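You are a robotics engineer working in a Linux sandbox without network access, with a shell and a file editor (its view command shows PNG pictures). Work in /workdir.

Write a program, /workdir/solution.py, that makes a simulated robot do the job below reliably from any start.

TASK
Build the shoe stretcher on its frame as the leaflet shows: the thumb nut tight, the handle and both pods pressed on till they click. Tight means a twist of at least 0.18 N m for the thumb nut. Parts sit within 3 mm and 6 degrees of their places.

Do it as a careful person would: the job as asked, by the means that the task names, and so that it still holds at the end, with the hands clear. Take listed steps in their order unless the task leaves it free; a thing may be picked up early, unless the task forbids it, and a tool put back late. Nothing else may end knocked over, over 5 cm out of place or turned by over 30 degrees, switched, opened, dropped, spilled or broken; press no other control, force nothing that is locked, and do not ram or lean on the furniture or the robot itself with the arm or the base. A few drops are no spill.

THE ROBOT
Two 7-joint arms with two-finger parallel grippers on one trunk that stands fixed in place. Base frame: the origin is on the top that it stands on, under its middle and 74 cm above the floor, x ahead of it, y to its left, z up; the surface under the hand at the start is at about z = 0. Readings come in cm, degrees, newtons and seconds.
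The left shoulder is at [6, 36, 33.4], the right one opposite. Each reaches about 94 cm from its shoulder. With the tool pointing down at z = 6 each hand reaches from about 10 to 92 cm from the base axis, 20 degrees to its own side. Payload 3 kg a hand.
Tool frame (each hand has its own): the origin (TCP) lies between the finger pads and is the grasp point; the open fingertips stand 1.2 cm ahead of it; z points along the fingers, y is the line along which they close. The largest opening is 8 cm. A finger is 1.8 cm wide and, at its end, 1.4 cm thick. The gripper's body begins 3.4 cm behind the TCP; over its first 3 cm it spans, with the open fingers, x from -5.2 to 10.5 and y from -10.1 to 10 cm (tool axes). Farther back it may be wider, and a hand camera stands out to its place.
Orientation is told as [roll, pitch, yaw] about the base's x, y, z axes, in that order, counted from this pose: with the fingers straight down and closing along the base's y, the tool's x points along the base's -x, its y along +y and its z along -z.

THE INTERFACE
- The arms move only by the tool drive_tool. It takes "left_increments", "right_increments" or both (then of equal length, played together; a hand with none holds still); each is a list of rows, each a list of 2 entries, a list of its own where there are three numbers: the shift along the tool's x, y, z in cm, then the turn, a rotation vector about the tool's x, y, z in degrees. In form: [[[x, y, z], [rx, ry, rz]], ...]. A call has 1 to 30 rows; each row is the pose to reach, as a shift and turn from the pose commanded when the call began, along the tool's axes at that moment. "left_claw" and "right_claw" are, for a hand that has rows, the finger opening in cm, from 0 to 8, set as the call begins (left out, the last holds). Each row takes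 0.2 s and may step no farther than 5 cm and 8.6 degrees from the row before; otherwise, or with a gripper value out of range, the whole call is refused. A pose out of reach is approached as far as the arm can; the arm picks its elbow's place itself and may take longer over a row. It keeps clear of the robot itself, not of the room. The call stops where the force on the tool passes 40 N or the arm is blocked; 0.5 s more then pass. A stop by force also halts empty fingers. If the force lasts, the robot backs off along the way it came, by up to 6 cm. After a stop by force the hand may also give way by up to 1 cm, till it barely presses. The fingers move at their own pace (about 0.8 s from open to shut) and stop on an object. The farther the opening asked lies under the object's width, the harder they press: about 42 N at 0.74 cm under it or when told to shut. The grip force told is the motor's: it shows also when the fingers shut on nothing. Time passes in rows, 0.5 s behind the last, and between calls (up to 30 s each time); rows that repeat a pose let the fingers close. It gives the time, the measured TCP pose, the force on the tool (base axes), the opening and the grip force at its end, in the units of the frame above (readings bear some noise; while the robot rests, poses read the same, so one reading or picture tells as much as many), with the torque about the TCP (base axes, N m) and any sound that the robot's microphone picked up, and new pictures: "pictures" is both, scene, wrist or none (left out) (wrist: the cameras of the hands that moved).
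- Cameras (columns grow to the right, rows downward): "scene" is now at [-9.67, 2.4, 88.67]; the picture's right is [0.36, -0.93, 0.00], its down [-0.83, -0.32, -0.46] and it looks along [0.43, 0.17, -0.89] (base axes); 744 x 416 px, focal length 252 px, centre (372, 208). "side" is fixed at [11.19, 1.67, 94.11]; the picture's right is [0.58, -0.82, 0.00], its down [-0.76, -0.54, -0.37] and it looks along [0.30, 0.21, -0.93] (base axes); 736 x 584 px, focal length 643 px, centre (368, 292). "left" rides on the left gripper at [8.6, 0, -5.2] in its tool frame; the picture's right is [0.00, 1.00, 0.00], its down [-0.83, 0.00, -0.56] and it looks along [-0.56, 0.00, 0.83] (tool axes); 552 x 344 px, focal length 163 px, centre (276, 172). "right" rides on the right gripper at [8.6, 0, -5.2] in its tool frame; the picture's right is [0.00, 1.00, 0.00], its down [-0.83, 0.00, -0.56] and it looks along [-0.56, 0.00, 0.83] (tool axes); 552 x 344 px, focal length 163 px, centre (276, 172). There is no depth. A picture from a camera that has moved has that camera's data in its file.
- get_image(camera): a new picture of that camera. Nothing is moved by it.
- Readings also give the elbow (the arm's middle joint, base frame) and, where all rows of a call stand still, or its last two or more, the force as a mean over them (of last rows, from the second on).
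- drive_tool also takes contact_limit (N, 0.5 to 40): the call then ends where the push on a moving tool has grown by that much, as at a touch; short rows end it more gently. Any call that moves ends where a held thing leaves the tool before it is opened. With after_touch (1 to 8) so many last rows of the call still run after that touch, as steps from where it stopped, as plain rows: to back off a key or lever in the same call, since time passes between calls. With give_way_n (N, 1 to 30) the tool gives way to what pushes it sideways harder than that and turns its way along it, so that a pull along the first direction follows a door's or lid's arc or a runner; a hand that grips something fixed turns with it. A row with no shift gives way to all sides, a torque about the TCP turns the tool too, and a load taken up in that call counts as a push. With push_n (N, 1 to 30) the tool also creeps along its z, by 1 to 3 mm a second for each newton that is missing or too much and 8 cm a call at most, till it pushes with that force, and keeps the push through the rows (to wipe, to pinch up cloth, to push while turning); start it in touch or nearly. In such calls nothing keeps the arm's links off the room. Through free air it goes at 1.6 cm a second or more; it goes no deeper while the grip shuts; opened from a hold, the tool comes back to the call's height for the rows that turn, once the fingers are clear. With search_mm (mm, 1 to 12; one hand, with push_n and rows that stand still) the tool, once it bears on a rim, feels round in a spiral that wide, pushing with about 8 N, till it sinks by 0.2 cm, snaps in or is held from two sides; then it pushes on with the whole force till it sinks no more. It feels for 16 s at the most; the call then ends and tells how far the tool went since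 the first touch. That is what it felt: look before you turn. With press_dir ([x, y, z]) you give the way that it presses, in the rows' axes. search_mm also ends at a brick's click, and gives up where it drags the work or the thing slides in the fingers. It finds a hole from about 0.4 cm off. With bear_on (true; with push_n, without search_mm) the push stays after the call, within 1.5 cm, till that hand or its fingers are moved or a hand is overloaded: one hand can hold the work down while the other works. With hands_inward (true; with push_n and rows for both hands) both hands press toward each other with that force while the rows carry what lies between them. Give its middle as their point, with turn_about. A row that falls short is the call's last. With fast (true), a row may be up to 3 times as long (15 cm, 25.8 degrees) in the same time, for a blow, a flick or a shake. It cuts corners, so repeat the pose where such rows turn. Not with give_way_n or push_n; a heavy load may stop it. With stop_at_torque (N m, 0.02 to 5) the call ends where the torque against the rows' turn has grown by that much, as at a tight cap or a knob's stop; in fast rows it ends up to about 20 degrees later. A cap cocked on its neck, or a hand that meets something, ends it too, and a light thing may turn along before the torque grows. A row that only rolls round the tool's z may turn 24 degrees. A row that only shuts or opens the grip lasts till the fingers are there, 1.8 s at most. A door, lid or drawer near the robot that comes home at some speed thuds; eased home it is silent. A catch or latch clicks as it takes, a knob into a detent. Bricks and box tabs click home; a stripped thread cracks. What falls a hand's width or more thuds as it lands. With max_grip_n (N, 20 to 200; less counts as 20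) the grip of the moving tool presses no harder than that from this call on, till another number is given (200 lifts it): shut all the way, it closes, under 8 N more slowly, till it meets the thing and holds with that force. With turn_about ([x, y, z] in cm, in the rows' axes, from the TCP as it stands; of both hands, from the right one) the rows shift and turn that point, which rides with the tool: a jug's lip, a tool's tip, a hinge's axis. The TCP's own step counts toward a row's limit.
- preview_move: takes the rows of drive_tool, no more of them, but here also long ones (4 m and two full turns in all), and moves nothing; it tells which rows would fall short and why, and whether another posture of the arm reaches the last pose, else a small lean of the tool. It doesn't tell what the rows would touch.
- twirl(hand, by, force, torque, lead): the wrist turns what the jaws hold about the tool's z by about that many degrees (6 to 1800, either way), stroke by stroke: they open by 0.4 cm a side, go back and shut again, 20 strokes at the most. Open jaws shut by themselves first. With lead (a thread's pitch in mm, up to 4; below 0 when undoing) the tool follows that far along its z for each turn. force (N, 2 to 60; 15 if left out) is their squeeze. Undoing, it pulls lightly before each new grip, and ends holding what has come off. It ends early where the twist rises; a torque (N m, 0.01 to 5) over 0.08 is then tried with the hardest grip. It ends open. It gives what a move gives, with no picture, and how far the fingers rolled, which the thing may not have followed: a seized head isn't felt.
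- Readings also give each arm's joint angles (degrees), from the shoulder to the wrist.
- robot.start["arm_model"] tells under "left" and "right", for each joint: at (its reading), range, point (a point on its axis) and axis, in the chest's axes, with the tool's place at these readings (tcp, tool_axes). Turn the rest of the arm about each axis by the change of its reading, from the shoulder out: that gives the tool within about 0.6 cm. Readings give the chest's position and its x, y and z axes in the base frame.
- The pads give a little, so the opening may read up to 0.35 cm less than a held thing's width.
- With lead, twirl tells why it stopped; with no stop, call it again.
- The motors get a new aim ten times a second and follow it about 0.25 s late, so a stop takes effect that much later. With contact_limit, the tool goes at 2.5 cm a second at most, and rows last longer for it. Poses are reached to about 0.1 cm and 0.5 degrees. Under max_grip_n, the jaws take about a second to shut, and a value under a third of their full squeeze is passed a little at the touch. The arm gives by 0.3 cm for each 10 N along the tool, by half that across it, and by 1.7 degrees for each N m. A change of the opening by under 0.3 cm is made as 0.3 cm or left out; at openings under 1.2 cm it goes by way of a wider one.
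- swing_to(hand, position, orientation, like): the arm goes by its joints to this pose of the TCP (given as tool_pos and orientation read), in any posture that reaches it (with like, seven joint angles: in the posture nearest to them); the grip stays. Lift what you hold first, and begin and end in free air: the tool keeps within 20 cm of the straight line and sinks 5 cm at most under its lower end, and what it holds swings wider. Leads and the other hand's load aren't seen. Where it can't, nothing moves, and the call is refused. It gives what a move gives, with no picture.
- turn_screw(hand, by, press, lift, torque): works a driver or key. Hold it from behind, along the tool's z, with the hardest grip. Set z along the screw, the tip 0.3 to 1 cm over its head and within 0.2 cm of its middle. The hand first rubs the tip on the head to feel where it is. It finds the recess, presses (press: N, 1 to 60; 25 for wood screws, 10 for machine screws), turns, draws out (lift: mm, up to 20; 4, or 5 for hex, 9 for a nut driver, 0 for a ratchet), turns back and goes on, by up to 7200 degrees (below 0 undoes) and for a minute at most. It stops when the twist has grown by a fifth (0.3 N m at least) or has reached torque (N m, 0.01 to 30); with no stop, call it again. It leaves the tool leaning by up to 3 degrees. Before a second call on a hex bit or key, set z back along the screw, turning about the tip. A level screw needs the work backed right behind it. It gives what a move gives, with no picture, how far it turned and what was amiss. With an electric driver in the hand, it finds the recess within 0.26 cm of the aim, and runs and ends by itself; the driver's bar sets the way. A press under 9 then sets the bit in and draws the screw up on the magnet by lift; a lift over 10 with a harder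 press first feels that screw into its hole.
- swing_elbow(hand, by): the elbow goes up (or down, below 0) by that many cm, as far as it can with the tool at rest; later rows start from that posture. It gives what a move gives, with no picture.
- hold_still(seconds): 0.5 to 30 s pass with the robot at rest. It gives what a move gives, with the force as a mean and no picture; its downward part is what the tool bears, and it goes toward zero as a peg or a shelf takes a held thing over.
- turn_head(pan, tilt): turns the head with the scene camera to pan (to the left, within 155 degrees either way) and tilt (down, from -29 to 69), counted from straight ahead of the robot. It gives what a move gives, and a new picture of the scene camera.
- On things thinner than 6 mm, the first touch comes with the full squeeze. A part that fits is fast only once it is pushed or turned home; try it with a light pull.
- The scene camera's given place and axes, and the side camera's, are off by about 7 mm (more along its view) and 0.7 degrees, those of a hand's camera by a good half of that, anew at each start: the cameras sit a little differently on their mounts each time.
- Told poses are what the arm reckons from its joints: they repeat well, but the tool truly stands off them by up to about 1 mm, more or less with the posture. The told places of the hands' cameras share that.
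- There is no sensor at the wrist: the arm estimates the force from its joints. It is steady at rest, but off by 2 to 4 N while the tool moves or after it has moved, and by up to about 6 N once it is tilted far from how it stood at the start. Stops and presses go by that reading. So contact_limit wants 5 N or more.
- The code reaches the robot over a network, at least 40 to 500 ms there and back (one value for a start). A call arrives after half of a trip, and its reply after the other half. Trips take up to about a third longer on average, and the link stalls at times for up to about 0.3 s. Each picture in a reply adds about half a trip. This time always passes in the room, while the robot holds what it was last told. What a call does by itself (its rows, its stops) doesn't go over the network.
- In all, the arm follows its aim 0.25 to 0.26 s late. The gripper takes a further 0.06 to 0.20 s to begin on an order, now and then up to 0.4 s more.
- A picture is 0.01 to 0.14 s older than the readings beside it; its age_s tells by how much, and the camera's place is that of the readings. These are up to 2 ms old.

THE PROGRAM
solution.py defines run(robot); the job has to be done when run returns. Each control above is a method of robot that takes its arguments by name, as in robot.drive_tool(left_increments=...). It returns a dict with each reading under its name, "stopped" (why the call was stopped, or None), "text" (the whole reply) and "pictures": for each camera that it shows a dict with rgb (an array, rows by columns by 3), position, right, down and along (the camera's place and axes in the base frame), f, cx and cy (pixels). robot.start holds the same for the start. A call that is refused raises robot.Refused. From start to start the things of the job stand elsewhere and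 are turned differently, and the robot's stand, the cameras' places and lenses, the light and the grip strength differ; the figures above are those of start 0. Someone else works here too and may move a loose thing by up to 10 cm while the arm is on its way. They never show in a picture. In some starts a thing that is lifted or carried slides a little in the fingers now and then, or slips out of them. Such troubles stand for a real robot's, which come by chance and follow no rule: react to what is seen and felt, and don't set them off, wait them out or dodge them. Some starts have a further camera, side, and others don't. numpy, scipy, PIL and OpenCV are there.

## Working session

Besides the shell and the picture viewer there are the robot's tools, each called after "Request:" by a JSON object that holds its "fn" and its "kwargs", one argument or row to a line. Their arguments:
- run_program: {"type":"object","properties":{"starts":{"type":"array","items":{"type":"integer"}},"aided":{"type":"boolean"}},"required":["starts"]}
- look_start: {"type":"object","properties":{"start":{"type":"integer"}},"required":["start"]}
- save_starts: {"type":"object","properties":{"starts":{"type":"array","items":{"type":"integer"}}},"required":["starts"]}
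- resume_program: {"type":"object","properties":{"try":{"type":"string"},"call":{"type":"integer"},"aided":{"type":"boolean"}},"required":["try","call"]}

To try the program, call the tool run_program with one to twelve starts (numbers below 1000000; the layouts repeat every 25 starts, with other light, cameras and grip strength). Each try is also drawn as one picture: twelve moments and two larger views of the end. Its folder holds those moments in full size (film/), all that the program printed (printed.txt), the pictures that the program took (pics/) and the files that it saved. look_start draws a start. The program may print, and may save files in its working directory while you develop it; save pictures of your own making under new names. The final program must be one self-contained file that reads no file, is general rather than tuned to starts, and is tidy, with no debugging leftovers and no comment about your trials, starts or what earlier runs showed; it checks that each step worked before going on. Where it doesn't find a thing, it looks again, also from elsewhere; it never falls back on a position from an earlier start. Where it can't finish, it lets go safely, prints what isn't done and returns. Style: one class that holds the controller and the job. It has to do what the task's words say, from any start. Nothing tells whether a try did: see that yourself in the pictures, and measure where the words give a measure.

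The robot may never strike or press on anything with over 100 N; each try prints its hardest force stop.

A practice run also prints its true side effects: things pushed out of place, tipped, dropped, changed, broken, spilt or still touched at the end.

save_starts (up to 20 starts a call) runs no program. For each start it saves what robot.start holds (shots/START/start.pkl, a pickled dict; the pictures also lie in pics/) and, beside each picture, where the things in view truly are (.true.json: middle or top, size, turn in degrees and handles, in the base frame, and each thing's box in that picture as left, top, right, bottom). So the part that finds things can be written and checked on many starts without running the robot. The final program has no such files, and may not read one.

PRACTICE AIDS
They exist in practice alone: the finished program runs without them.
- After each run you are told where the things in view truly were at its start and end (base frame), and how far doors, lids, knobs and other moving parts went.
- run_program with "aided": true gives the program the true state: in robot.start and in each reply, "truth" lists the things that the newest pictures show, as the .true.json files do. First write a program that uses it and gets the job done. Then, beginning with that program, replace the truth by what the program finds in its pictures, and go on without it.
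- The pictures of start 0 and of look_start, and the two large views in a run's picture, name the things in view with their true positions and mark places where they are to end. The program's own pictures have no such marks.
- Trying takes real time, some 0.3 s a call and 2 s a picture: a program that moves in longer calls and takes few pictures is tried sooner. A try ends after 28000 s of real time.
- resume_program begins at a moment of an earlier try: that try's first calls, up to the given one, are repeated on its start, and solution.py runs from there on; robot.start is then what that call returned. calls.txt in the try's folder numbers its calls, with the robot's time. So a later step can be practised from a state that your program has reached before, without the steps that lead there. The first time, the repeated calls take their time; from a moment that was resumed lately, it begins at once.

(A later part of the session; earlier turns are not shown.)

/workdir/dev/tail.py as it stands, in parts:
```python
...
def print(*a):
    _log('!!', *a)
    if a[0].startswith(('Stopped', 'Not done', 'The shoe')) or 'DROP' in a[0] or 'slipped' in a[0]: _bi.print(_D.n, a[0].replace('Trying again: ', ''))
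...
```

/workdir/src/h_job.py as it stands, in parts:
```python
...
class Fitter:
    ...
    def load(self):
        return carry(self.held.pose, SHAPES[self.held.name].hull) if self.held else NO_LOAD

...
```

Request:
{"fn": "run_program", "kwargs": {
  "starts": [700,701,702,703,704,705,706,707,708,709,710,711]
}}

```text
start 700: the program ran to its end; ended at 1068 s after 411 calls; force stops 0; side effects: none; picture: runs/043_start700/film.png
truly, at the start (base frame, cm): left toe half middle [47.7, 0.0, 2.2], turned -60.0 degrees; right toe half middle [25.0, -5.7, 2.2], turned -121.0 degrees; heel block middle [48.6, 41.9, 2.2], turned -63.0 degrees; cone spindle middle [25.7, 26.8, 2.6], turned 77.0 degrees; knurled wheel middle [48.7, 32.0, 3.4], turned 92.0 degrees; yoke plate middle [48.9, 25.6, 1.8], turned -88.0 degrees; thumb nut middle [42.0, 12.6, 0.7], turned -20.0 degrees; stretcher handle middle [28.7, 40.2, 2.6], turned 77.0 degrees; white bunion pod middle [42.1, 32.7, 0.8], turned -110.0 degrees; blue bunion pod middle [34.9, 31.9, 0.8], turned 176.0 degrees; leaflet middle [64.6, 17.0, 13.3], turned -90.0 degrees; fittings board middle [49.0, 22.0, 1.0], turned -88.0 degrees; stretcher frame middle [36.5, 14.8, 4.0], turned -90.0 degrees; green strap middle [43.5, 61.5, 0.4]; green strap end middle [53.3, 61.6, 0.6], turned -90.0 degrees; green strap end middle [33.7, 61.6, 0.6], turned -90.0 degrees
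truly, at the end (base frame, cm): left toe half middle [38.8, 8.3, 3.6], turned -90.0 degrees; right toe half middle [34.3, 8.4, 3.6], turned -90.0 degrees; heel block middle [36.5, 22.0, 3.6], turned -90.0 degrees; cone spindle middle [36.5, 21.1, 3.8], turned -180.0 degrees; knurled wheel middle [36.4, 26.9, 3.7], turned 1.0 degrees; yoke plate middle [36.5, 11.7, 5.9], turned -90.0 degrees; thumb nut middle [36.5, 10.6, 6.8], turned -140.0 degrees; stretcher handle middle [36.3, 30.4, 3.8], turned 178.0 degrees; white bunion pod middle [39.0, 7.4, 4.3], turned -77.0 degrees; blue bunion pod middle [34.1, 6.4, 4.0], turned -131.0 degrees; stretcher frame middle [36.5, 14.7, 4.0], turned -90.0 degrees; fittings board middle [49.0, 22.0, 1.0], turned -88.0 degrees; pale lift middle [36.4, -18.0, 0.4], turned -95.0 degrees; dark lift middle [27.5, -17.9, 0.4], turned -83.0 degrees; spindle rest middle [26.5, 30.3, 1.2], turned -103.0 degrees; leaflet middle [64.6, 17.0, 13.3], turned -90.0 degrees
Trying again: the nut does not show on its seat.
The shoe stretcher is built.

start 701: the program ran to its end; ended at 1090 s after 386 calls; force stops 0; side effects: none; picture: runs/043_start701/film.png
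truly, at the start (base frame, cm): left toe half middle [46.1, 3.6, 2.2], turned -88.0 degrees; right toe half middle [23.9, 3.3, 2.2], turned -97.0 degrees; heel block middle [38.8, 43.5, 2.2], turned -154.0 degrees; cone spindle middle [27.8, 25.8, 2.6], turned 88.0 degrees; knurled wheel middle [49.8, 35.5, 3.4], turned 148.0 degrees; yoke plate middle [49.9, 29.2, 1.8], turned -89.0 degrees; thumb nut middle [46.7, 15.4, 1.1], turned 96.0 degrees; stretcher handle middle [28.2, 39.5, 2.6], turned 88.0 degrees; white bunion pod middle [29.6, 9.7, 0.8], turned -5.0 degrees; blue bunion pod middle [36.8, -6.9, 0.8], turned 134.0 degrees; green strap end middle [53.3, 61.6, 0.6], turned -90.0 degrees; green strap middle [43.5, 61.5, 0.4]; green strap end middle [33.7, 61.6, 0.6], turned -90.0 degrees; red strap end middle [51.4, 67.6, 0.6], turned -90.0 degrees; red strap middle [43.5, 67.6, 0.4]; fittings board middle [50.0, 25.5, 1.0], turned -89.0 degrees
truly, at the end (base frame, cm): left toe half middle [38.8, 8.3, 3.6], turned -89.0 degrees; right toe half middle [34.3, 8.3, 3.6], turned -90.0 degrees; heel block middle [36.4, 21.9, 3.6], turned -89.0 degrees; cone spindle middle [36.4, 21.1, 3.8], turned -180.0 degrees; knurled wheel middle [36.4, 26.9, 3.7], turned 1.0 degrees; yoke plate middle [36.5, 11.6, 5.9], turned -90.0 degrees; thumb nut middle [36.5, 10.5, 6.8], turned 56.0 degrees; stretcher handle middle [36.3, 30.3, 3.8], turned -180.0 degrees; white bunion pod middle [39.0, 7.4, 4.3], turned -112.0 degrees; blue bunion pod middle [34.1, 6.4, 4.0], turned -131.0 degrees; stretcher frame middle [36.5, 14.7, 4.0], turned -90.0 degrees; spindle rest middle [27.9, 29.3, 1.2], turned -92.0 degrees; pale lift middle [36.4, -18.0, 0.4], turned -95.0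 degrees; dark lift middle [27.5, -17.9, 0.4], turned -83.0 degrees; fittings board middle [50.0, 25.5, 1.0], turned -89.0 degrees; leaflet middle [64.6, 17.0, 13.3], turned -90.0 degrees
Trying again: the white pod slipped out of the fingers.
Trying again: the white pod slipped out of the fingers.
The shoe stretcher is built.

start 702: the program ran to its end; ended at 881 s after 323 calls; force stops 0; side effects: none; picture: runs/043_start702/film.png
truly, at the start (base frame, cm): left toe half middle [44.9, -10.6, 2.2], turned -79.0 degrees; right toe half middle [21.5, -8.0, 2.2], turned -98.0 degrees; heel block middle [48.1, 39.9, 2.2], turned 6.0 degrees; cone spindle middle [24.1, 20.3, 2.6], turned 87.0 degrees; knurled wheel middle [45.2, 29.8, 3.4], turned 97.0 degrees; yoke plate middle [45.9, 23.5, 1.8], turned -83.0 degrees; thumb nut middle [28.9, 1.8, 0.7], turned -125.0 degrees; stretcher handle middle [24.8, 34.0, 2.6], turned 87.0 degrees; white bunion pod middle [27.6, 20.5, 0.8], turned -11.0 degrees; blue bunion pod middle [31.3, -8.0, 0.8], turned 84.0 degrees; leaflet middle [64.6, 12.0, 13.3], turned -90.0 degrees; green strap end middle [53.3, 56.6, 0.6], turned -90.0 degrees; green strap middle [43.5, 56.5, 0.4]; red strap end middle [51.4, 62.6, 0.6], turned -90.0 degrees; green strap end middle [33.7, 56.6, 0.6], turned -90.0 degrees; red strap middle [43.5, 62.6, 0.4]
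truly, at the end (base frame, cm): left toe half middle [38.8, 3.4, 3.6], turned -90.0 degrees; right toe half middle [34.2, 3.4, 3.6], turned -90.0 degrees; heel block middle [36.4, 17.0, 3.6], turned -90.0 degrees; cone spindle middle [36.4, 16.1, 3.8], turned 180.0 degrees; knurled wheel middle [36.4, 21.9, 3.7], turned 180.0 degrees; yoke plate middle [36.5, 6.6, 5.9], turned -90.0 degrees; thumb nut middle [36.4, 5.6, 6.8], turned -140.0 degrees; stretcher handle middle [36.4, 25.4, 3.8], turned -180.0 degrees; white bunion pod middle [39.0, 2.4, 4.3], turned 74.0 degrees; blue bunion pod middle [34.0, 1.4, 4.0], turned -143.0 degrees; stretcher frame middle [36.4, 9.7, 4.0], turned -90.0 degrees; fittings board middle [46.4, 19.9, 1.0], turned -83.0 degrees; pale lift middle [36.4, -23.0, 0.4], turned -95.0 degrees; spindle rest middle [24.4, 23.9, 1.2], turned -93.0 degrees; dark lift middle [27.5, -22.9, 0.4], turned -83.0 degrees; leaflet middle [64.6, 12.0, 13.3], turned -90.0 degrees
The white pod does not lie where it seemed to.
The shoe stretcher is built.

start 703: the program ran to its end; ended at 842 s after 309 calls; force stops 0; side effects: none; picture: runs/043_start703/film.png
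truly, at the start (base frame, cm): left toe half middle [52.3, -4.1, 2.2], turned -90.0 degrees; right toe half middle [23.6, -4.7, 2.2], turned -85.0 degrees; heel block middle [40.3, 37.7, 2.2], turned 172.0 degrees; cone spindle middle [28.0, 24.7, 2.6], turned 88.0 degrees; knurled wheel middle [47.0, 28.8, 3.4], turned 94.0 degrees; yoke plate middle [47.5, 22.4, 1.8], turned -86.0 degrees; thumb nut middle [11.3, 18.3, 0.7], turned -21.0 degrees; stretcher handle middle [28.6, 38.4, 2.6], turned 88.0 degrees; white bunion pod middle [15.5, 10.6, 0.8], turned -41.0 degrees; blue bunion pod middle [40.4, -9.7, 0.8], turned -120.0 degrees; leaflet middle [64.6, 12.0, 13.3], turned -90.0 degrees; fittings board middle [47.8, 18.8, 1.0], turned -86.0 degrees; stretcher frame middle [36.5, 9.8, 4.0], turned -90.0 degrees; green strap middle [43.5, 56.5, 0.4]; green strap end middle [33.7, 56.6, 0.6], turned -90.0 degrees; red strap end middle [35.6, 62.6, 0.6], turned -90.0 degrees
truly, at the end (base frame, cm): left toe half middle [38.7, 3.3, 3.6], turned -90.0 degrees; right toe half middle [34.2, 3.4, 3.6], turned -90.0 degrees; heel block middle [36.4, 17.0, 3.6], turned -90.0 degrees; cone spindle middle [36.4, 16.1, 3.8], turned -180.0 degrees; knurled wheel middle [36.4, 22.0, 3.7], turned 179.0 degrees; yoke plate middle [36.5, 6.6, 5.9], turned -90.0 degrees; thumb nut middle [36.5, 5.5, 6.8], turned 107.0 degrees; stretcher handle middle [36.4, 25.3, 3.8], turned 174.0 degrees; white bunion pod middle [38.9, 2.3, 4.3], turned -73.0 degrees; blue bunion pod middle [34.0, 1.4, 4.0], turned -150.0 degrees; stretcher frame middle [36.5, 9.7, 4.0], turned -90.0 degrees; fittings board middle [47.8, 18.8, 1.0], turned -86.0 degrees; pale lift middle [36.3, -23.0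, 0.4], turned -95.0 degrees; dark lift middle [27.5, -22.9, 0.4], turned -83.0 degrees; leaflet middle [64.6, 12.0, 13.3], turned -90.0 degrees; rubber top piece middle [45.0, -23.0, 0.4], turned -80.0 degrees
The shoe stretcher is built.

start 704: the program ran to its end; ended at 898 s after 311 calls; force stops 0; side effects: none; picture: runs/043_start704/film.png
truly, at the start (base frame, cm): left toe half middle [49.2, -9.4, 2.2], turned -109.0 degrees; right toe half middle [19.3, -1.5, 2.2], turned -88.0 degrees; heel block middle [45.6, 40.7, 2.2], turned -85.0 degrees; cone spindle middle [18.8, 18.5, 2.6], turned 78.0 degrees; knurled wheel middle [44.6, 27.8, 3.4], turned 91.0 degrees; yoke plate middle [44.7, 21.5, 1.8], turned -89.0 degrees; thumb nut middle [30.9, 30.0, 0.7], turned 9.0 degrees; stretcher handle middle [21.6, 32.0, 2.6], turned 78.0 degrees; white bunion pod middle [26.6, 0.0, 0.8], turned -89.0 degrees; blue bunion pod middle [30.3, 6.4, 0.8], turned 149.0 degrees; green strap end middle [53.3, 56.6, 0.6], turned -90.0 degrees; green strap middle [43.5, 56.5, 0.4]; leaflet middle [64.6, 12.0, 13.3], turned -90.0 degrees; red strap end middle [51.4, 62.6, 0.6], turned -90.0 degrees; red strap middle [43.5, 62.6, 0.4]; green strap end middle [33.7, 56.6, 0.6], turned -90.0 degrees
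truly, at the end (base frame, cm): left toe half middle [38.7, 3.3, 3.6], turned -90.0 degrees; right toe half middle [34.2, 3.3, 3.6], turned -90.0 degrees; heel block middle [36.4, 17.0, 3.6], turned -90.0 degrees; cone spindle middle [36.4, 16.1, 3.8], turned -180.0 degrees; knurled wheel middle [36.4, 22.0, 3.7], turned 1.0 degrees; yoke plate middle [36.5, 6.6, 5.9], turned -90.0 degrees; thumb nut middle [36.4, 5.5, 6.8], turned -179.0 degrees; stretcher handle middle [36.4, 25.3, 3.8], turned -180.0 degrees; white bunion pod middle [38.9, 2.3, 4.3], turned -75.0 degrees; blue bunion pod middle [34.0, 1.4, 4.0], turned -46.0 degrees; stretcher frame middle [36.4, 9.7, 4.0], turned -90.0 degrees; fittings board middle [44.7, 17.8, 1.0], turned -89.0 degrees; pale lift middle [36.3, -23.0, 0.4], turned -95.0 degrees; dark lift middle [27.5, -22.9, 0.4], turned -83.0 degrees; spindle rest middle [19.5, 22.0, 1.2], turned -102.0 degrees; leaflet middle [64.6, 12.0, 13.3], turned -90.0 degrees
The blue pod does not lie where it seemed to.
The shoe stretcher is built.

start 705: the program ran to its end; ended at 766 s after 302 calls; force stops 1, the hardest at 40 N; side effects: none; picture: runs/043_start705/film.png
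truly, at the start (base frame, cm): left toe half middle [48.7, -7.5, 2.2], turned -88.0 degrees; right toe half middle [15.6, 1.5, 2.2], turned -119.0 degrees; heel block middle [43.3, 42.3, 2.2], turned -8.0 degrees; cone spindle middle [28.3, 19.6, 2.6], turned 89.0 degrees; knurled wheel middle [45.4, 27.7, 3.4], turned 85.0 degrees; yoke plate middle [44.9, 21.3, 1.8], turned -94.0 degrees; thumb nut middle [45.4, 34.7, 0.7], turned 178.0 degrees; stretcher handle middle [28.7, 33.3, 2.6], turned 89.0 degrees; white bunion pod middle [50.4, 14.3, 0.8], turned 58.0 degrees; blue bunion pod middle [36.3, 31.7, 0.8], turned 5.0 degrees; leaflet middle [64.6, 12.0, 13.3], turned -90.0 degrees; green strap middle [43.5, 56.5, 0.4]; green strap end middle [33.7, 56.6, 0.6], turned -90.0 degrees; stretcher frame middle [36.5, 9.8, 4.0], turned -90.0 degrees; red strap middle [43.5, 62.6, 0.4]; red strap end middle [35.6, 62.6, 0.6], turned -90.0 degrees
truly, at the end (base frame, cm): left toe half middle [38.8, 3.3, 3.6], turned -90.0 degrees; right toe half middle [34.2, 3.3, 3.6], turned -90.0 degrees; heel block middle [36.5, 16.9, 3.6], turned -90.0 degrees; cone spindle middle [36.5, 16.1, 3.8], turned 0.0 degrees; knurled wheel middle [36.5, 21.9, 3.7], turned 0.0 degrees; yoke plate middle [36.5, 6.6, 5.9], turned -90.0 degrees; thumb nut middle [36.5, 5.5, 6.8], turned 95.0 degrees; stretcher handle middle [36.5, 25.3, 3.8], turned 1.0 degrees; white bunion pod middle [39.0, 2.3, 4.3], turned 55.0 degrees; blue bunion pod middle [34.0, 1.3, 4.0], turned -131.0 degrees; stretcher frame middle [36.5, 9.7, 4.0], turned -90.0 degrees; fittings board middle [44.7, 17.7, 1.0], turned -94.0 degrees; spindle rest middle [28.4, 23.1, 1.2], turned -91.0 degrees; pale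 lift middle [36.4, -23.0, 0.4], turned -95.0 degrees; dark lift middle [27.5, -22.9, 0.4], turned -83.0 degrees; leaflet middle [64.6, 12.0, 13.3], turned -90.0 degrees
The shoe stretcher is built.

start 706: the program ran to its end; ended at 868 s after 310 calls; force stops 0; side effects: none; picture: runs/043_start706/film.png
truly, at the start (base frame, cm): left toe half middle [45.6, 11.0, 2.2], turned -88.0 degrees; right toe half middle [26.7, 11.2, 2.2], turned -75.0 degrees; heel block middle [48.3, 55.8, 2.2], turned 108.0 degrees; cone spindle middle [21.9, 36.4, 2.6], turned 113.0 degrees; knurled wheel middle [44.9, 47.7, 3.4], turned 90.0 degrees; yoke plate middle [45.0, 41.4, 1.8], turned -90.0 degrees; thumb nut middle [36.3, 50.1, 0.7], turned -173.0 degrees; stretcher handle middle [16.6, 49.0, 2.6], turned 113.0 degrees; white bunion pod middle [34.7, 59.5, 0.8], turned -65.0 degrees; blue bunion pod middle [38.8, 14.4, 0.8], turned -28.0 degrees; wing nut middle [52.3, -5.1, 1.2], turned -90.0 degrees; rubber top piece middle [45.0, -3.0, 0.4], turned -80.0 degrees; leaflet middle [64.6, -23.0, 13.3], turned -90.0 degrees; pale lift middle [36.3, -3.0, 0.4], turned -95.0 degrees; leaflet middle [64.6, 32.0, 13.3], turned -90.0 degrees; pressure bar middle [52.3, -23.0, 1.6], turned -90.0 degrees
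truly, at the end (base frame, cm): left toe half middle [38.8, 23.3, 3.6], turned -90.0 degrees; right toe half middle [34.2, 23.3, 3.6], turned -90.0 degrees; heel block middle [36.5, 37.0, 3.6], turned -90.0 degrees; cone spindle middle [36.5, 36.0, 3.8], turned 0.0 degrees; knurled wheel middle [36.5, 41.9, 3.7], turned 1.0 degrees; yoke plate middle [36.5, 26.6, 5.9], turned -90.0 degrees; thumb nut middle [36.5, 25.5, 6.8], turned 153.0 degrees; stretcher handle middle [36.5, 45.3, 3.8], turned 1.0 degrees; white bunion pod middle [39.0, 22.3, 4.3], turned -79.0 degrees; blue bunion pod middle [34.0, 21.3, 4.0], turned -138.0 degrees; stretcher frame middle [36.5, 29.7, 4.0], turned -90.0 degrees; fittings board middle [45.0, 37.8, 1.0], turned -90.0 degrees; leaflet middle [64.6, 32.0, 13.3], turned -90.0 degrees; pale lift middle [36.3, -3.0, 0.4], turned -95.0 degrees; rubber top piece middle [45.0, -3.0, 0.4], turned -80.0 degrees; dark lift middle [27.5, -2.9, 0.4], turned -83.0 degrees
The spindle does not lie where it seemed to.
The shoe stretcher is built.

start 707: the program ran to its end; ended at 1001 s after 346 calls; force stops 0; side effects: none; picture: runs/043_start707/film.png
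truly, at the start (base frame, cm): left toe half middle [50.4, -1.3, 2.2], turned -91.0 degrees; right toe half middle [23.3, 5.3, 2.2], turned -117.0 degrees; heel block middle [28.2, 50.8, 2.2], turned -106.0 degrees; cone spindle middle [23.5, 28.5, 2.6], turned 112.0 degrees; knurled wheel middle [45.0, 32.9, 3.4], turned 92.0 degrees; yoke plate middle [45.2, 26.6, 1.8], turned -88.0 degrees; thumb nut middle [49.3, 45.2, 0.7], turned 173.0 degrees; stretcher handle middle [18.4, 41.3, 2.6], turned 112.0 degrees; white bunion pod middle [47.1, 39.1, 0.8], turned -103.0 degrees; blue bunion pod middle [22.1, 15.6, 0.8], turned -62.0 degrees; leaflet middle [64.6, 22.0, 13.3], turned -90.0 degrees; rubber top piece middle [45.0, -13.0, 0.4], turned -80.0 degrees; wing nut middle [52.3, -15.2, 1.2], turned -90.0 degrees; pale lift middle [36.3, -13.0, 0.4], turned -95.0 degrees; stretcher frame middle [36.5, 19.8, 4.0], turned -90.0 degrees; fittings board middle [45.3, 22.9, 1.0], turned -88.0 degrees
truly, at the end (base frame, cm): left toe half middle [38.7, 13.3, 3.6], turned -90.0 degrees; right toe half middle [34.1, 13.3, 3.6], turned -90.0 degrees; heel block middle [36.4, 27.0, 3.6], turned -90.0 degrees; cone spindle middle [36.4, 26.1, 3.8], turned -180.0 degrees; knurled wheel middle [36.4, 31.9, 3.7], turned 180.0 degrees; yoke plate middle [36.4, 16.6, 5.9], turned -90.0 degrees; thumb nut middle [36.4, 15.6, 6.8], turned -130.0 degrees; stretcher handle middle [36.4, 35.3, 3.8], turned 174.0 degrees; white bunion pod middle [38.9, 12.4, 4.3], turned -133.0 degrees; blue bunion pod middle [33.9, 11.4, 4.0], turned -149.0 degrees; stretcher frame middle [36.4, 19.7, 4.0], turned -90.0 degrees; fittings board middle [45.3, 22.9, 1.0], turned -88.0 degrees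; spindle rest middle [22.2, 31.8, 1.2], turned -68.0 degrees; pale lift middle [36.3, -13.0, 0.4], turned -95.0 degrees; dark lift middle [27.5, -12.9, 0.4], turned -83.0 degrees; leaflet middle [64.6, 22.0, 13.3], turned -90.0 degrees
The white pod does not lie where it seemed to.
The handle does not lie where it seemed to.
The shoe stretcher is built.

start 708: the program ran to its end; ended at 756 s after 299 calls; force stops 0; side effects: none; picture: runs/043_start708/film.png
truly, at the start (base frame, cm): left toe half middle [50.5, -8.2, 2.2], turned -89.0 degrees; right toe half middle [27.5, -9.5, 2.2], turned -121.0 degrees; heel block middle [34.4, 32.2, 2.2], turned -42.0 degrees; cone spindle middle [18.5, 16.8, 2.6], turned 73.0 degrees; knurled wheel middle [48.5, 28.4, 3.4], turned 94.0 degrees; yoke plate middle [48.9, 22.0, 1.8], turned -86.0 degrees; thumb nut middle [41.9, 31.4, 0.7], turned -110.0 degrees; stretcher handle middle [22.5, 30.0, 2.6], turned 73.0 degrees; white bunion pod middle [42.9, 36.3, 0.8], turned 123.0 degrees; blue bunion pod middle [41.6, -5.5, 0.8], turned -86.0 degrees; leaflet middle [64.6, 12.0, 13.3], turned -90.0 degrees; green strap middle [43.5, 56.5, 0.4]; green strap end middle [53.3, 56.6, 0.6], turned -90.0 degrees; green strap end middle [33.7, 56.6, 0.6], turned -90.0 degrees; fittings board middle [49.1, 18.4, 1.0], turned -86.0 degrees; red strap middle [43.5, 62.6, 0.4]
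truly, at the end (base frame, cm): left toe half middle [38.8, 3.3, 3.6], turned -90.0 degrees; right toe half middle [34.1, 3.2, 3.6], turned -90.0 degrees; heel block middle [36.4, 16.9, 3.6], turned -90.0 degrees; cone spindle middle [36.4, 16.0, 3.8], turned 1.0 degrees; knurled wheel middle [36.4, 22.0, 3.7], turned 1.0 degrees; yoke plate middle [36.5, 6.5, 5.9], turned -90.0 degrees; thumb nut middle [36.4, 5.5, 6.8], turned -86.0 degrees; stretcher handle middle [36.4, 25.3, 3.8], turned 180.0 degrees; white bunion pod middle [39.0, 2.3, 4.3], turned -69.0 degrees; blue bunion pod middle [33.9, 1.3, 4.0], turned -143.0 degrees; stretcher frame middle [36.4, 9.7, 4.0], turned -90.0 degrees; fittings board middle [49.2, 18.4, 1.0], turned -86.0 degrees; spindle rest middle [19.5, 20.2, 1.2], turned -107.0 degrees; pale lift middle [36.3, -23.0, 0.4], turned -95.0 degrees; dark lift middle [27.5, -22.9, 0.4], turned -83.0 degrees; leaflet middle [64.6, 12.0, 13.3], turned -90.0 degrees
The left half does not lie where it seemed to.
The shoe stretcher is built.

start 709: the program ran to its end; ended at 769 s after 295 calls; force stops 0; side effects: none; picture: runs/043_start709/film.png
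truly, at the start (base frame, cm): left toe half middle [44.4, -8.6, 2.2], turned -75.0 degrees; right toe half middle [25.7, -10.9, 2.2], turned -111.0 degrees; heel block middle [10.2, 10.8, 2.2], turned -41.0 degrees; cone spindle middle [26.6, 19.9, 2.6], turned 82.0 degrees; knurled wheel middle [47.4, 29.1, 3.4], turned 97.0 degrees; yoke plate middle [48.2, 22.8, 1.8], turned -83.0 degrees; thumb nut middle [47.0, 2.8, 0.7], turned 127.0 degrees; stretcher handle middle [28.5, 33.6, 2.6], turned 82.0 degrees; white bunion pod middle [13.1, 0.7, 0.8], turned -123.0 degrees; blue bunion pod middle [50.0, 35.7, 0.8], turned 9.0 degrees; wing nut middle [52.3, -25.1, 1.2], turned -90.0 degrees; rubber top piece middle [45.0, -23.0, 0.4], turned -80.0 degrees; pale lift middle [36.4, -23.0, 0.4], turned -95.0 degrees; leaflet middle [64.6, 12.0, 13.3], turned -90.0 degrees; fittings board middle [48.7, 19.2, 1.0], turned -83.0 degrees; stretcher frame middle [36.5, 9.8, 4.0], turned -90.0 degrees
truly, at the end (base frame, cm): left toe half middle [38.9, 3.4, 3.6], turned -89.0 degrees; right toe half middle [34.3, 3.3, 3.6], turned -90.0 degrees; heel block middle [36.5, 16.9, 3.6], turned -89.0 degrees; cone spindle middle [36.5, 16.1, 3.8], turned 1.0 degrees; knurled wheel middle [36.5, 21.9, 3.7], turned 0.0 degrees; yoke plate middle [36.6, 6.6, 5.9], turned -90.0 degrees; thumb nut middle [36.5, 5.6, 6.8], turned 106.0 degrees; stretcher handle middle [36.4, 25.4, 3.8], turned 1.0 degrees; white bunion pod middle [39.1, 2.4, 4.3], turned -71.0 degrees; blue bunion pod middle [34.1, 1.4, 4.0], turned -141.0 degrees; stretcher frame middle [36.5, 9.7, 4.0], turned -90.0 degrees; fittings board middle [48.7, 19.2, 1.0], turned -83.0 degrees; spindle rest middle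 [27.1, 23.5, 1.2], turned -98.0 degrees; pale lift middle [36.4, -23.0, 0.4], turned -95.0 degrees; dark lift middle [27.5, -22.9, 0.4], turned -83.0 degrees; leaflet middle [64.6, 12.0, 13.3], turned -90.0 degrees
The heel does not lie where it seemed to.
The shoe stretcher is built.

start 710: the program ran to its end; ended at 905 s after 313 calls; force stops 0; side effects: none; picture: runs/043_start710/film.png
truly, at the start (base frame, cm): left toe half middle [49.1, -10.6, 2.2], turned -80.0 degrees; right toe half middle [25.4, -1.6, 2.2], turned -123.0 degrees; heel block middle [49.7, 37.4, 2.2], turned -163.0 degrees; cone spindle middle [20.5, 20.4, 2.6], turned 72.0 degrees; knurled wheel middle [49.6, 27.1, 3.4], turned 87.0 degrees; yoke plate middle [49.3, 20.8, 1.8], turned -93.0 degrees; thumb nut middle [38.5, 29.6, 0.7], turned -173.0 degrees; stretcher handle middle [24.8, 33.4, 2.6], turned 72.0 degrees; white bunion pod middle [31.8, 26.3, 0.8], turned 111.0 degrees; blue bunion pod middle [42.9, 22.4, 0.8], turned 123.0 degrees; leaflet middle [64.6, 12.0, 13.3], turned -90.0 degrees; fittings board middle [49.1, 17.2, 1.0], turned -93.0 degrees; stretcher frame middle [36.5, 9.8, 4.0], turned -90.0 degrees; green strap end middle [33.7, 56.6, 0.6], turned -90.0 degrees; green strap middle [43.5, 56.5, 0.4]; spindle rest middle [21.6, 23.8, 1.2], turned -108.0 degrees
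truly, at the end (base frame, cm): left toe half middle [38.7, 3.3, 3.6], turned -90.0 degrees; right toe half middle [34.2, 3.3, 3.6], turned -90.0 degrees; heel block middle [36.4, 17.0, 3.6], turned -90.0 degrees; cone spindle middle [36.4, 16.1, 3.8], turned 179.0 degrees; knurled wheel middle [36.5, 22.0, 3.7], turned 0.0 degrees; yoke plate middle [36.5, 6.6, 5.9], turned -90.0 degrees; thumb nut middle [36.4, 5.5, 6.8], turned 110.0 degrees; stretcher handle middle [36.5, 25.3, 3.8], turned 178.0 degrees; white bunion pod middle [38.9, 2.3, 4.3], turned -71.0 degrees; blue bunion pod middle [34.0, 1.4, 4.0], turned -132.0 degrees; stretcher frame middle [36.4, 9.7, 4.0], turned -90.0 degrees; fittings board middle [49.1, 17.1, 1.0], turned -93.0 degrees; pale lift middle [36.4, -23.0, 0.4], turned -95.0 degrees; dark lift middle [27.5, -22.9, 0.4], turned -83.0 degrees; spindle rest middle [21.6, 23.8, 1.2], turned -108.0 degrees; leaflet middle [64.6, 12.0, 13.3], turned -90.0 degrees
The shoe stretcher is built.

start 711: the program ran to its end; ended at 822 s after 288 calls; force stops 0; side effects: none; picture: runs/043_start711/film.png
truly, at the start (base frame, cm): left toe half middle [47.7, -7.0, 2.2], turned -105.0 degrees; right toe half middle [19.4, -2.2, 2.2], turned -53.0 degrees; heel block middle [31.5, 41.0, 2.2], turned -164.0 degrees; cone spindle middle [22.8, 17.9, 2.6], turned 79.0 degrees; knurled wheel middle [48.9, 31.5, 3.4], turned 85.0 degrees; yoke plate middle [48.3, 25.2, 1.8], turned -95.0 degrees; thumb nut middle [36.5, 28.7, 0.7], turned 85.0 degrees; stretcher handle middle [25.6, 31.4, 2.6], turned 79.0 degrees; white bunion pod middle [29.3, -0.7, 0.8], turned -165.0 degrees; blue bunion pod middle [43.4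, 5.0, 0.8], turned 150.0 degrees; leaflet middle [64.6, 12.0, 13.3], turned -90.0 degrees; green strap middle [43.5, 56.5, 0.4]; green strap end middle [53.3, 56.6, 0.6], turned -90.0 degrees; red strap middle [43.5, 62.6, 0.4]; green strap end middle [33.7, 56.6, 0.6], turned -90.0 degrees; red strap end middle [51.4, 62.6, 0.6], turned -90.0 degrees
truly, at the end (base frame, cm): left toe half middle [38.7, 3.3, 3.6], turned -90.0 degrees; right toe half middle [34.2, 3.3, 3.6], turned -90.0 degrees; heel block middle [36.4, 17.0, 3.6], turned -90.0 degrees; cone spindle middle [36.4, 16.1, 3.8], turned -180.0 degrees; knurled wheel middle [36.4, 21.9, 3.7], turned 1.0 degrees; yoke plate middle [36.4, 6.6, 5.9], turned -90.0 degrees; thumb nut middle [36.4, 5.6, 6.8], turned -121.0 degrees; stretcher handle middle [36.4, 25.4, 3.8], turned 180.0 degrees; white bunion pod middle [38.9, 2.4, 4.3], turned -73.0 degrees; blue bunion pod middle [34.0, 1.4, 4.0], turned -158.0 degrees; stretcher frame middle [36.4, 9.7, 4.0], turned -90.0 degrees; spindle rest middle [23.6, 21.5, 1.2], turned -101.0 degrees; pale lift middle [36.4, -23.0, 0.4], turned -95.0 degrees; fittings board middle [47.9, 21.6, 1.0], turned -95.0 degrees; dark lift middle [27.5, -22.9, 0.4], turned -83.0 degrees; leaflet middle [64.6, 12.0, 13.3], turned -90.0 degrees
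The shoe stretcher is built.
```

```bash
cd /workdir; ls runs/043_start700; head -c 1500 runs/043_start700/calls.txt; echo; for d in runs/043_start7*; do echo "== $d"; grep -c . $d/calls.txt; grep -i -E "twirl" $d/calls.txt | cut -c1-260; done | head -80
```

```text
calls.txt
film
film.png
pics
printed.txt
solution.py
1 4.8 s drive_tool
2 7.0 s drive_tool
3 7.1 s get_image
4 9.8 s drive_tool
5 9.9 s get_image
6 11.6 s drive_tool
7 11.7 s get_image
8 13.7 s drive_tool
9 13.7 s get_image
10 16.8 s drive_tool
11 16.9 s get_image
12 19.0 s drive_tool
13 19.1 s get_image
14 20.8 s drive_tool
15 20.9 s get_image
16 23.9 s drive_tool
17 24.0 s get_image
18 25.7 s drive_tool
19 25.8 s get_image
20 27.6 s drive_tool
21 27.7 s get_image
22 35.8 s drive_tool
23 40.0 s swing_to
24 45.7 s drive_tool
25 50.3 s drive_tool
26 55.3 s drive_tool
27 55.4 s get_image
28 60.4 s drive_tool
29 64.0 s drive_tool
30 64.1 s get_image
31 67.6 s drive_tool
32 67.7 s get_image
33 70.8 s drive_tool
34 70.9 s get_image
35 102.7 s drive_tool
36 105.2 s swing_to
37 107.5 s swing_to
38 112.5 s drive_tool
39 113.9 s drive_tool
40 114.0 s get_image
41 117.5 s drive_tool
42 120.8 s drive_tool
43 121.8 s drive_tool
44 121.8 s get_image
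45 123.0 s drive_tool
46 125.0 s drive_tool
47 125.1 s get_image
48 126.2 s drive_tool
49 128.2 s drive_tool
50 129.4 s drive_tool
51 130.8 s drive_tool
52 163.2 s drive_tool
53 166.1 s swing_to
54 168.9 s swing_to
55 174.3 s drive_tool
56 178.0 s drive_tool
57 178.1 s get_image
58 182.5 s drive_tool
59 185.7 s drive_tool
60 186.9 s drive_tool
61 187.0 s get_image
62 188.3 s drive_tool
63 191.3 s drive_tool
64 191.4 s get_image
65 192.6 s drive_tool
66 194.6 s drive_tool
67 195.6 s drive_tool
68 197.0 s drive_tool
69 231.3 s drive_tool
70 231.4 s get_image
71 235.8 s drive_tool
72 239.0 s drive_
== runs/043_start700
411
240 553.5 s twirl
292 701.5 s twirl
295 754.6 s twirl
298 807.7 s twirl
301 834.0 s twirl
== runs/043_start701
386
193 471.0 s twirl
196 523.2 s twirl
199 574.8 s twirl
202 597.9 s twirl
== runs/043_start702
323
153 326.1 s twirl
156 378.4 s twirl
159 430.5 s twirl
162 444.9 s twirl
== runs/043_start703
309
195 471.7 s twirl
198 524.3 s twirl
201 577.3 s twirl
204 615.4 s twirl
== runs/043_start704
311
180 457.9 s twirl
183 512.4 s twirl
186 567.5 s twirl
189 597.1 s twirl
== runs/043_start705
302
188 400.4 s twirl
191 452.6 s twirl
194 505.0 s twirl
197 535.5 s twirl
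== runs/043_start706
310
209 530.5 s twirl
212 584.6 s twirl
215 637.2 s twirl
218 652.7 s twirl
== runs/043_start707
346
200 518.5 s twirl
203 569.1 s twirl
206 620.1 s twirl
209 666.2 s twirl
== runs/043_start708
299
176 374.6 s twirl
179 428.5 s twirl
182 482.4 s twirl
185 523.5 s twirl
== runs/043_start709
295
184 427.0 s twirl
187 478.4 s twirl
190 530.6 s twirl
193 545.0 s twirl
== runs/043_start710
313
195 464.7 s twirl
198 519.1 s twirl
201 573.1 s twirl
204 620.9 s twirl
== runs/043_start711
288
174 451.5 s twirl
177 504.6 s twirl
180 558.7 s twirl
183 587.4 s twirl
```

View /workdir/runs/043_start700/film.png

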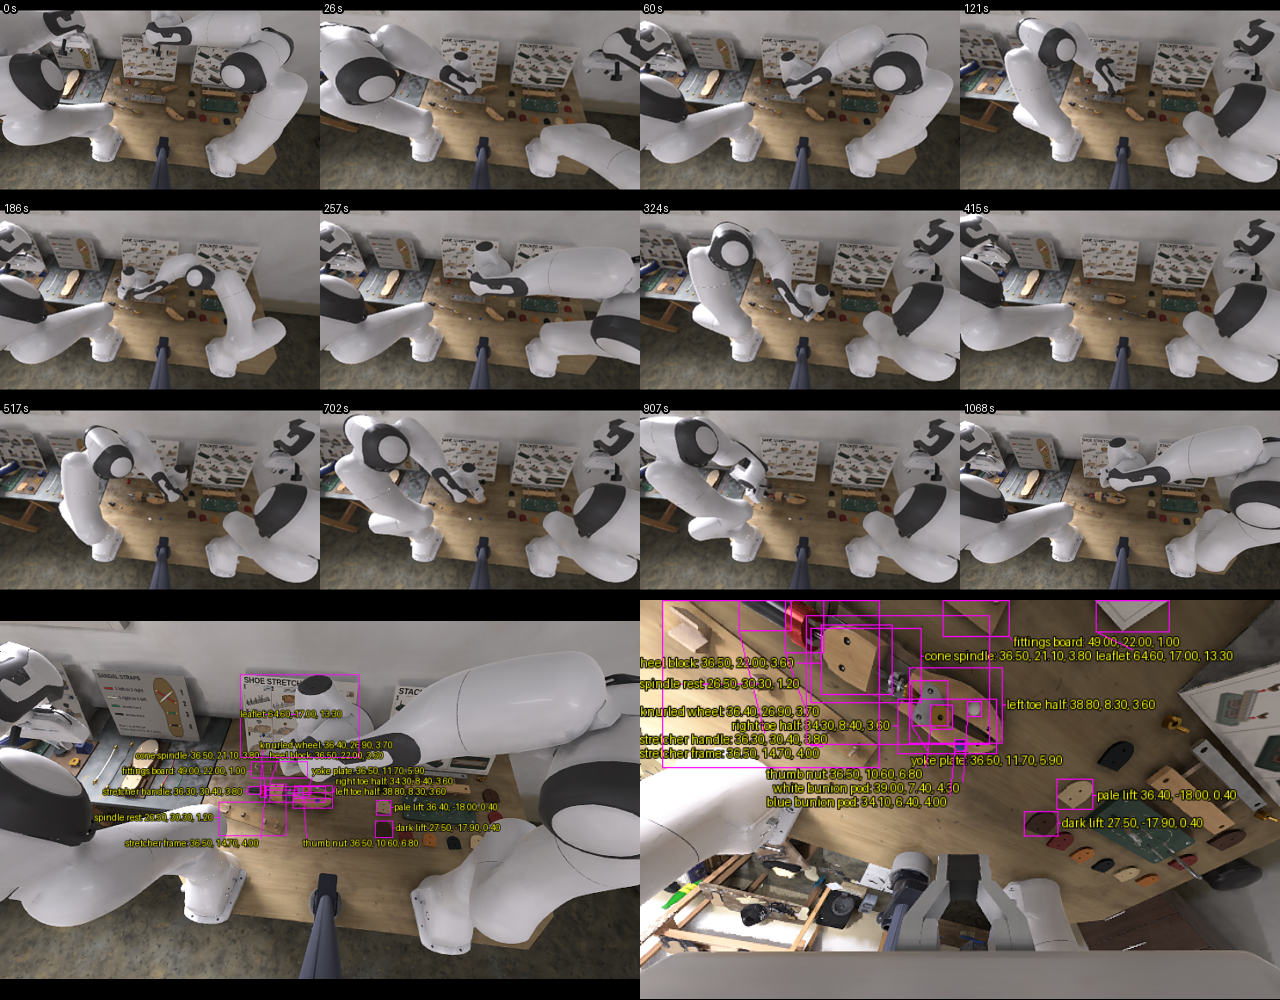

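```bash
cd /workdir; sed -n 225,300p runs/043_start700/calls.txt | tr '\n' ';'; echo; ls runs/043_start700/pics | grep png | tr '\n' ' '; cat dev/v_look.py | head -30
```

```text
225 509.2 s drive_tool;226 509.3 s get_image;227 513.1 s drive_tool;228 513.2 s get_image;229 516.7 s drive_tool;230 520.0 s drive_tool;231 521.1 s drive_tool;232 521.2 s get_image;233 522.4 s drive_tool;234 524.4 s drive_tool;235 524.5 s get_image;236 526.0 s drive_tool;237 526.1 s get_image;238 528.6 s drive_tool;239 528.7 s get_image;240 553.5 s twirl;241 554.9 s drive_tool;242 555.0 s get_image;243 557.0 s drive_tool;244 558.4 s drive_tool;245 558.5 s get_image;246 561.8 s drive_tool;247 561.9 s get_image;248 574.3 s drive_tool;249 576.1 s swing_to;250 577.8 s swing_to;251 580.4 s drive_tool;252 582.0 s swing_to;253 584.3 s swing_to;254 587.9 s drive_tool;255 588.0 s get_image;256 591.4 s drive_tool;257 594.6 s drive_tool;258 595.6 s drive_tool;259 595.7 s get_image;260 596.9 s drive_tool;261 599.5 s drive_tool;262 599.6 s get_image;263 600.9 s drive_tool;264 603.2 s drive_tool;265 604.2 s drive_tool;266 605.6 s drive_tool;267 607.2 s drive_tool;268 608.8 s drive_tool;269 608.9 s get_image;270 612.1 s drive_tool;271 612.2 s get_image;272 618.7 s drive_tool;273 620.5 s swing_to;274 622.4 s swing_to;275 624.2 s swing_to;276 627.2 s drive_tool;277 629.5 s swing_to;278 631.7 s swing_to;279 634.6 s drive_tool;280 634.7 s get_image;281 638.3 s drive_tool;282 641.5 s drive_tool;283 642.7 s drive_tool;284 642.8 s get_image;285 644.1 s drive_tool;286 646.3 s drive_tool;287 646.4 s get_image;288 648.0 s drive_tool;289 648.1 s get_image;290 650.4 s drive_tool;291 650.5 s get_image;292 701.5 s twirl;293 702.4 s drive_tool;294 703.2 s drive_tool;295 754.6 s twirl;296 755.5 s drive_tool;297 756.2 s drive_tool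;298 807.7 s twirl;299 808.5 s drive_tool;300 809.3 s drive_tool;
000_left.png 000_right.png 000_scene.png 000_side.png 004_left.png 006_left.png 008_left.png 011_left.png 013_left.png 016_left.png 018_left.png 020_left.png 023_left.png 025_left.png 034_right.png 038_right.png 041_right.png 043_right.png 051_left.png 056_left.png 059_left.png 072_right.png 077_right.png 080_right.png 088_right.png 092_right.png 096_right.png 108_left.png 112_left.png 115_left.png 122_left.png 126_left.png 130_left.png 132_left.png 134_left.png 136_left.png 138_left.png 139_left.png 141_left.png 145_left.png 149_left.png 152_left.png 154_left.png 156_left.png 159_left.png 161_left.png 162_left.png 164_left.png 173_right.png 178_right.png 181_right.png 194_left.png 198_left.png 201_left.png 203_left.png 205_left.png 208_left.png 210_left.png 215_left.png 217_left.png 222_left.png 225_left.png 227_left.png 229_left.png 231_left.png 233_left.png 235_left.png 238_left.png 241_left.png 245_left.png 248_left.png 250_left.png 252_left.png 254_left.png 257_left.png 259_left.png 264_left.png 267_left.png 269_left.png 271_left.png 275_left.png 278_left.png 280_left.png 289_right.png 293_right.png 296_right.png 303_right.png 305_right.png 315_left.png 319_left.png 322_left.png 324_left.png 326_left.png 341_left.png 343_left.png 347_left.png 350_left.png 353_left.png 355_left.png 357_left.png 360_left.png 363_left.png 367_left.png 370_left.png 372_left.png 374_left.png 377_left.png 381_left.png 387_left.png 391_left.png 395_left.png 397_left.png 400_left.png 402_left.png 405_left.png 410_left.png 423_right.png 427_right.png 433_right.png 435_right.png 437_right.png 439_right.png 442_right.png 453_right.png """v_look.py run n1,n2,.. [scale]: pictures of looks with the believed world drawn in."""
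exec(open('/workdir/dev/lib.py').read())
def draw(l,k=3,world=None,win=None):
    v=view_of(l); world=world or l.world
    im=cv2.resize(np.clip(v.image[...,::-1]*max(1,115/v.image[:280].mean()),0,255).astype(np.uint8),None,fx=k,fy=k,interpolation=cv2.INTER_CUBIC)
    for n,T in world.items():
        if norm(T[:3,3]-v.camera[:3,3])>30: continue
        m=match(SHAPES[n],T,v,covers_of(world,n,carry(T,SHAPES[n].centre)),.3)
        for p,w,o in zip(m.pixels,m.sure,m.offset): cv2.circle(im,tuple(np.round(((p+.5)*k-.5)*8).astype(int)),8,(0,255,0) if w>.4 and abs(o)<1 else (255,0,255),-1,cv2.LINE_AA,3)
    x0,y0,x1,y1=win or (150,40,400,290)
    return np.ascontiguousarray(im[y0*k:y1*k,x0*k:x1*k])
if __name__=='__main__':
    L=load_run('/workdir/runs/'+sys.argv[1]); ns=eval('[%s]'%sys.argv[2]); k=int(sys.argv[3]) if len(sys.argv)>3 else 3
    win=eval(sys.argv[4]) if len(sys.argv)>4 else None
    ims=[]
    for n in ns:
        i=[i for i,l in enumerate(L) if l.n==n][0]; l=L[i]; w=dict(l.world)
        if l.held:
            _,T=held_seen(l.held['name'],l.tool@l.held['pose'],w,view_of(l)); w[l.held['name']]=T
        ims.append(draw(l,k,w,win))
    cv2.imwrite('/workdir/pics/look.png',grid(ims,min(len(ims),2 if k>2 else 3)))
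```

```bash
cd /workdir; python - <<'E'
import glob,cv2,numpy as np,os
d='runs/043_start700'
calls=[l.split() for l in open(d+'/calls.txt')]
g=[int(c[0]) for c in calls if c[3]=='get_image']
p=sorted(f for f in glob.glob(d+'/pics/*.png') if not os.path.basename(f).startswith('000'))
print(len(g),len(p))
m=dict(zip(g,p))
ims=[]
for n in (232,235,237,239,242,245):
    im=cv2.imread(m[n]); im=cv2.resize(im[40:290,150:400],None,fx=2,fy=2,interpolation=cv2.INTER_CUBIC)
    cv2.putText(im,str(n),(5,20),0,0.7,(0,255,255),2); ims.append(im)
cv2.imwrite('pics/nut700.png',np.vstack([np.hstack(ims[:3]),np.hstack(ims[3:])]))
E
```

```text
120 120
```

View /workdir/pics/nut700.png

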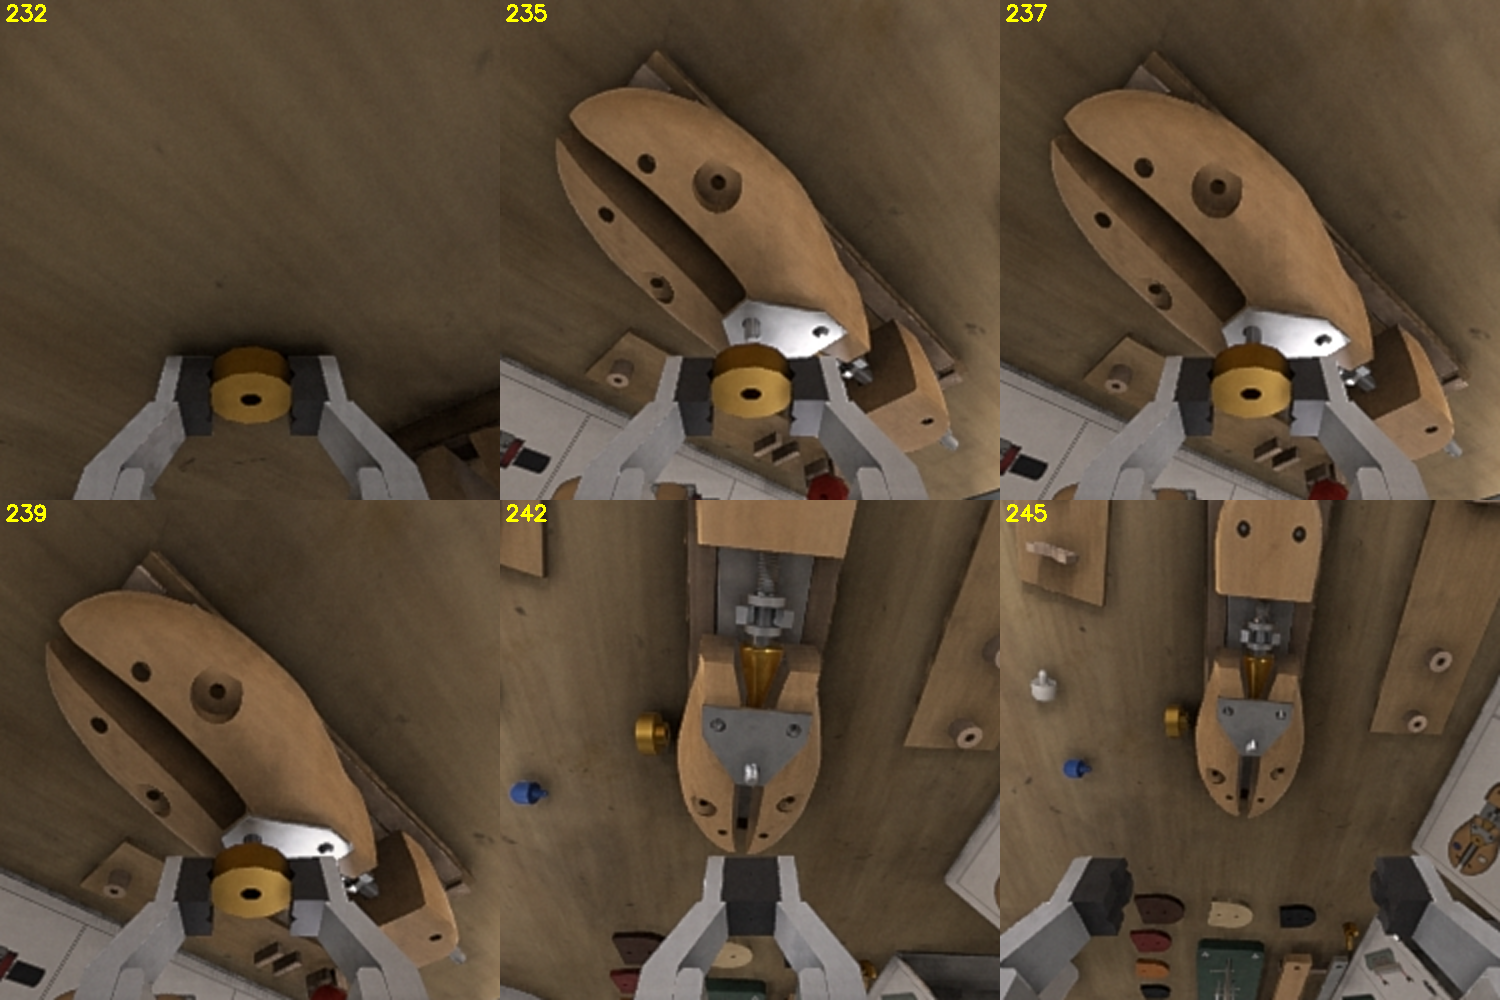

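```bash
cd /workdir; python - <<'E'
import glob,cv2,numpy as np,os,json
d='runs/043_start700'
calls=[l.split() for l in open(d+'/calls.txt')]
g=[int(c[0]) for c in calls if c[3]=='get_image']
p=sorted(f for f in glob.glob(d+'/pics/*.png') if not os.path.basename(f).startswith('000'))
m=dict(zip(g,p))
ims=[]
for n in (235,237,239,287,289,291):
    im=cv2.imread(m[n]); im=cv2.resize(im[160:280,216:336],None,fx=4,fy=4,interpolation=cv2.INTER_CUBIC)
    cv2.putText(im,str(n),(5,20),0,0.7,(0,255,255),2); ims.append(im)
    j=json.load(open(m[n][:-4]+'.json'))
    pos=np.array(j['position']); r,dn,al=[np.array(j[k]) for k in ('right','down','along')]
    # tool axes from camera
    x=-0.83*dn-0.56*al; z=-0.56*dn+0.83*al
    print(n,os.path.basename(m[n]),np.round(pos-8.6*x+5.2*z,2),np.round(z,3))
cv2.imwrite('pics/nut700b.png',np.vstack([np.hstack(ims[:3]),np.hstack(ims[3:])]))
E
```

```text
235 267_left.png [36.47 10.47  9.46] [ 8.000e-03 -1.000e-03 -1.001e+00]
237 269_left.png [36.5  10.46  9.03] [ 8.000e-03 -1.000e-03 -1.001e+00]
239 271_left.png [36.5  10.43  8.63] [ 8.000e-03 -1.000e-03 -1.001e+00]
287 322_left.png [36.51 10.47  9.42] [-0.     0.003 -1.001]
289 324_left.png [36.49 10.46  8.87] [ 0.025 -0.018 -1.001]
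291 326_left.png [36.47 10.51  8.24] [ 0.023 -0.016 -1.001]
```

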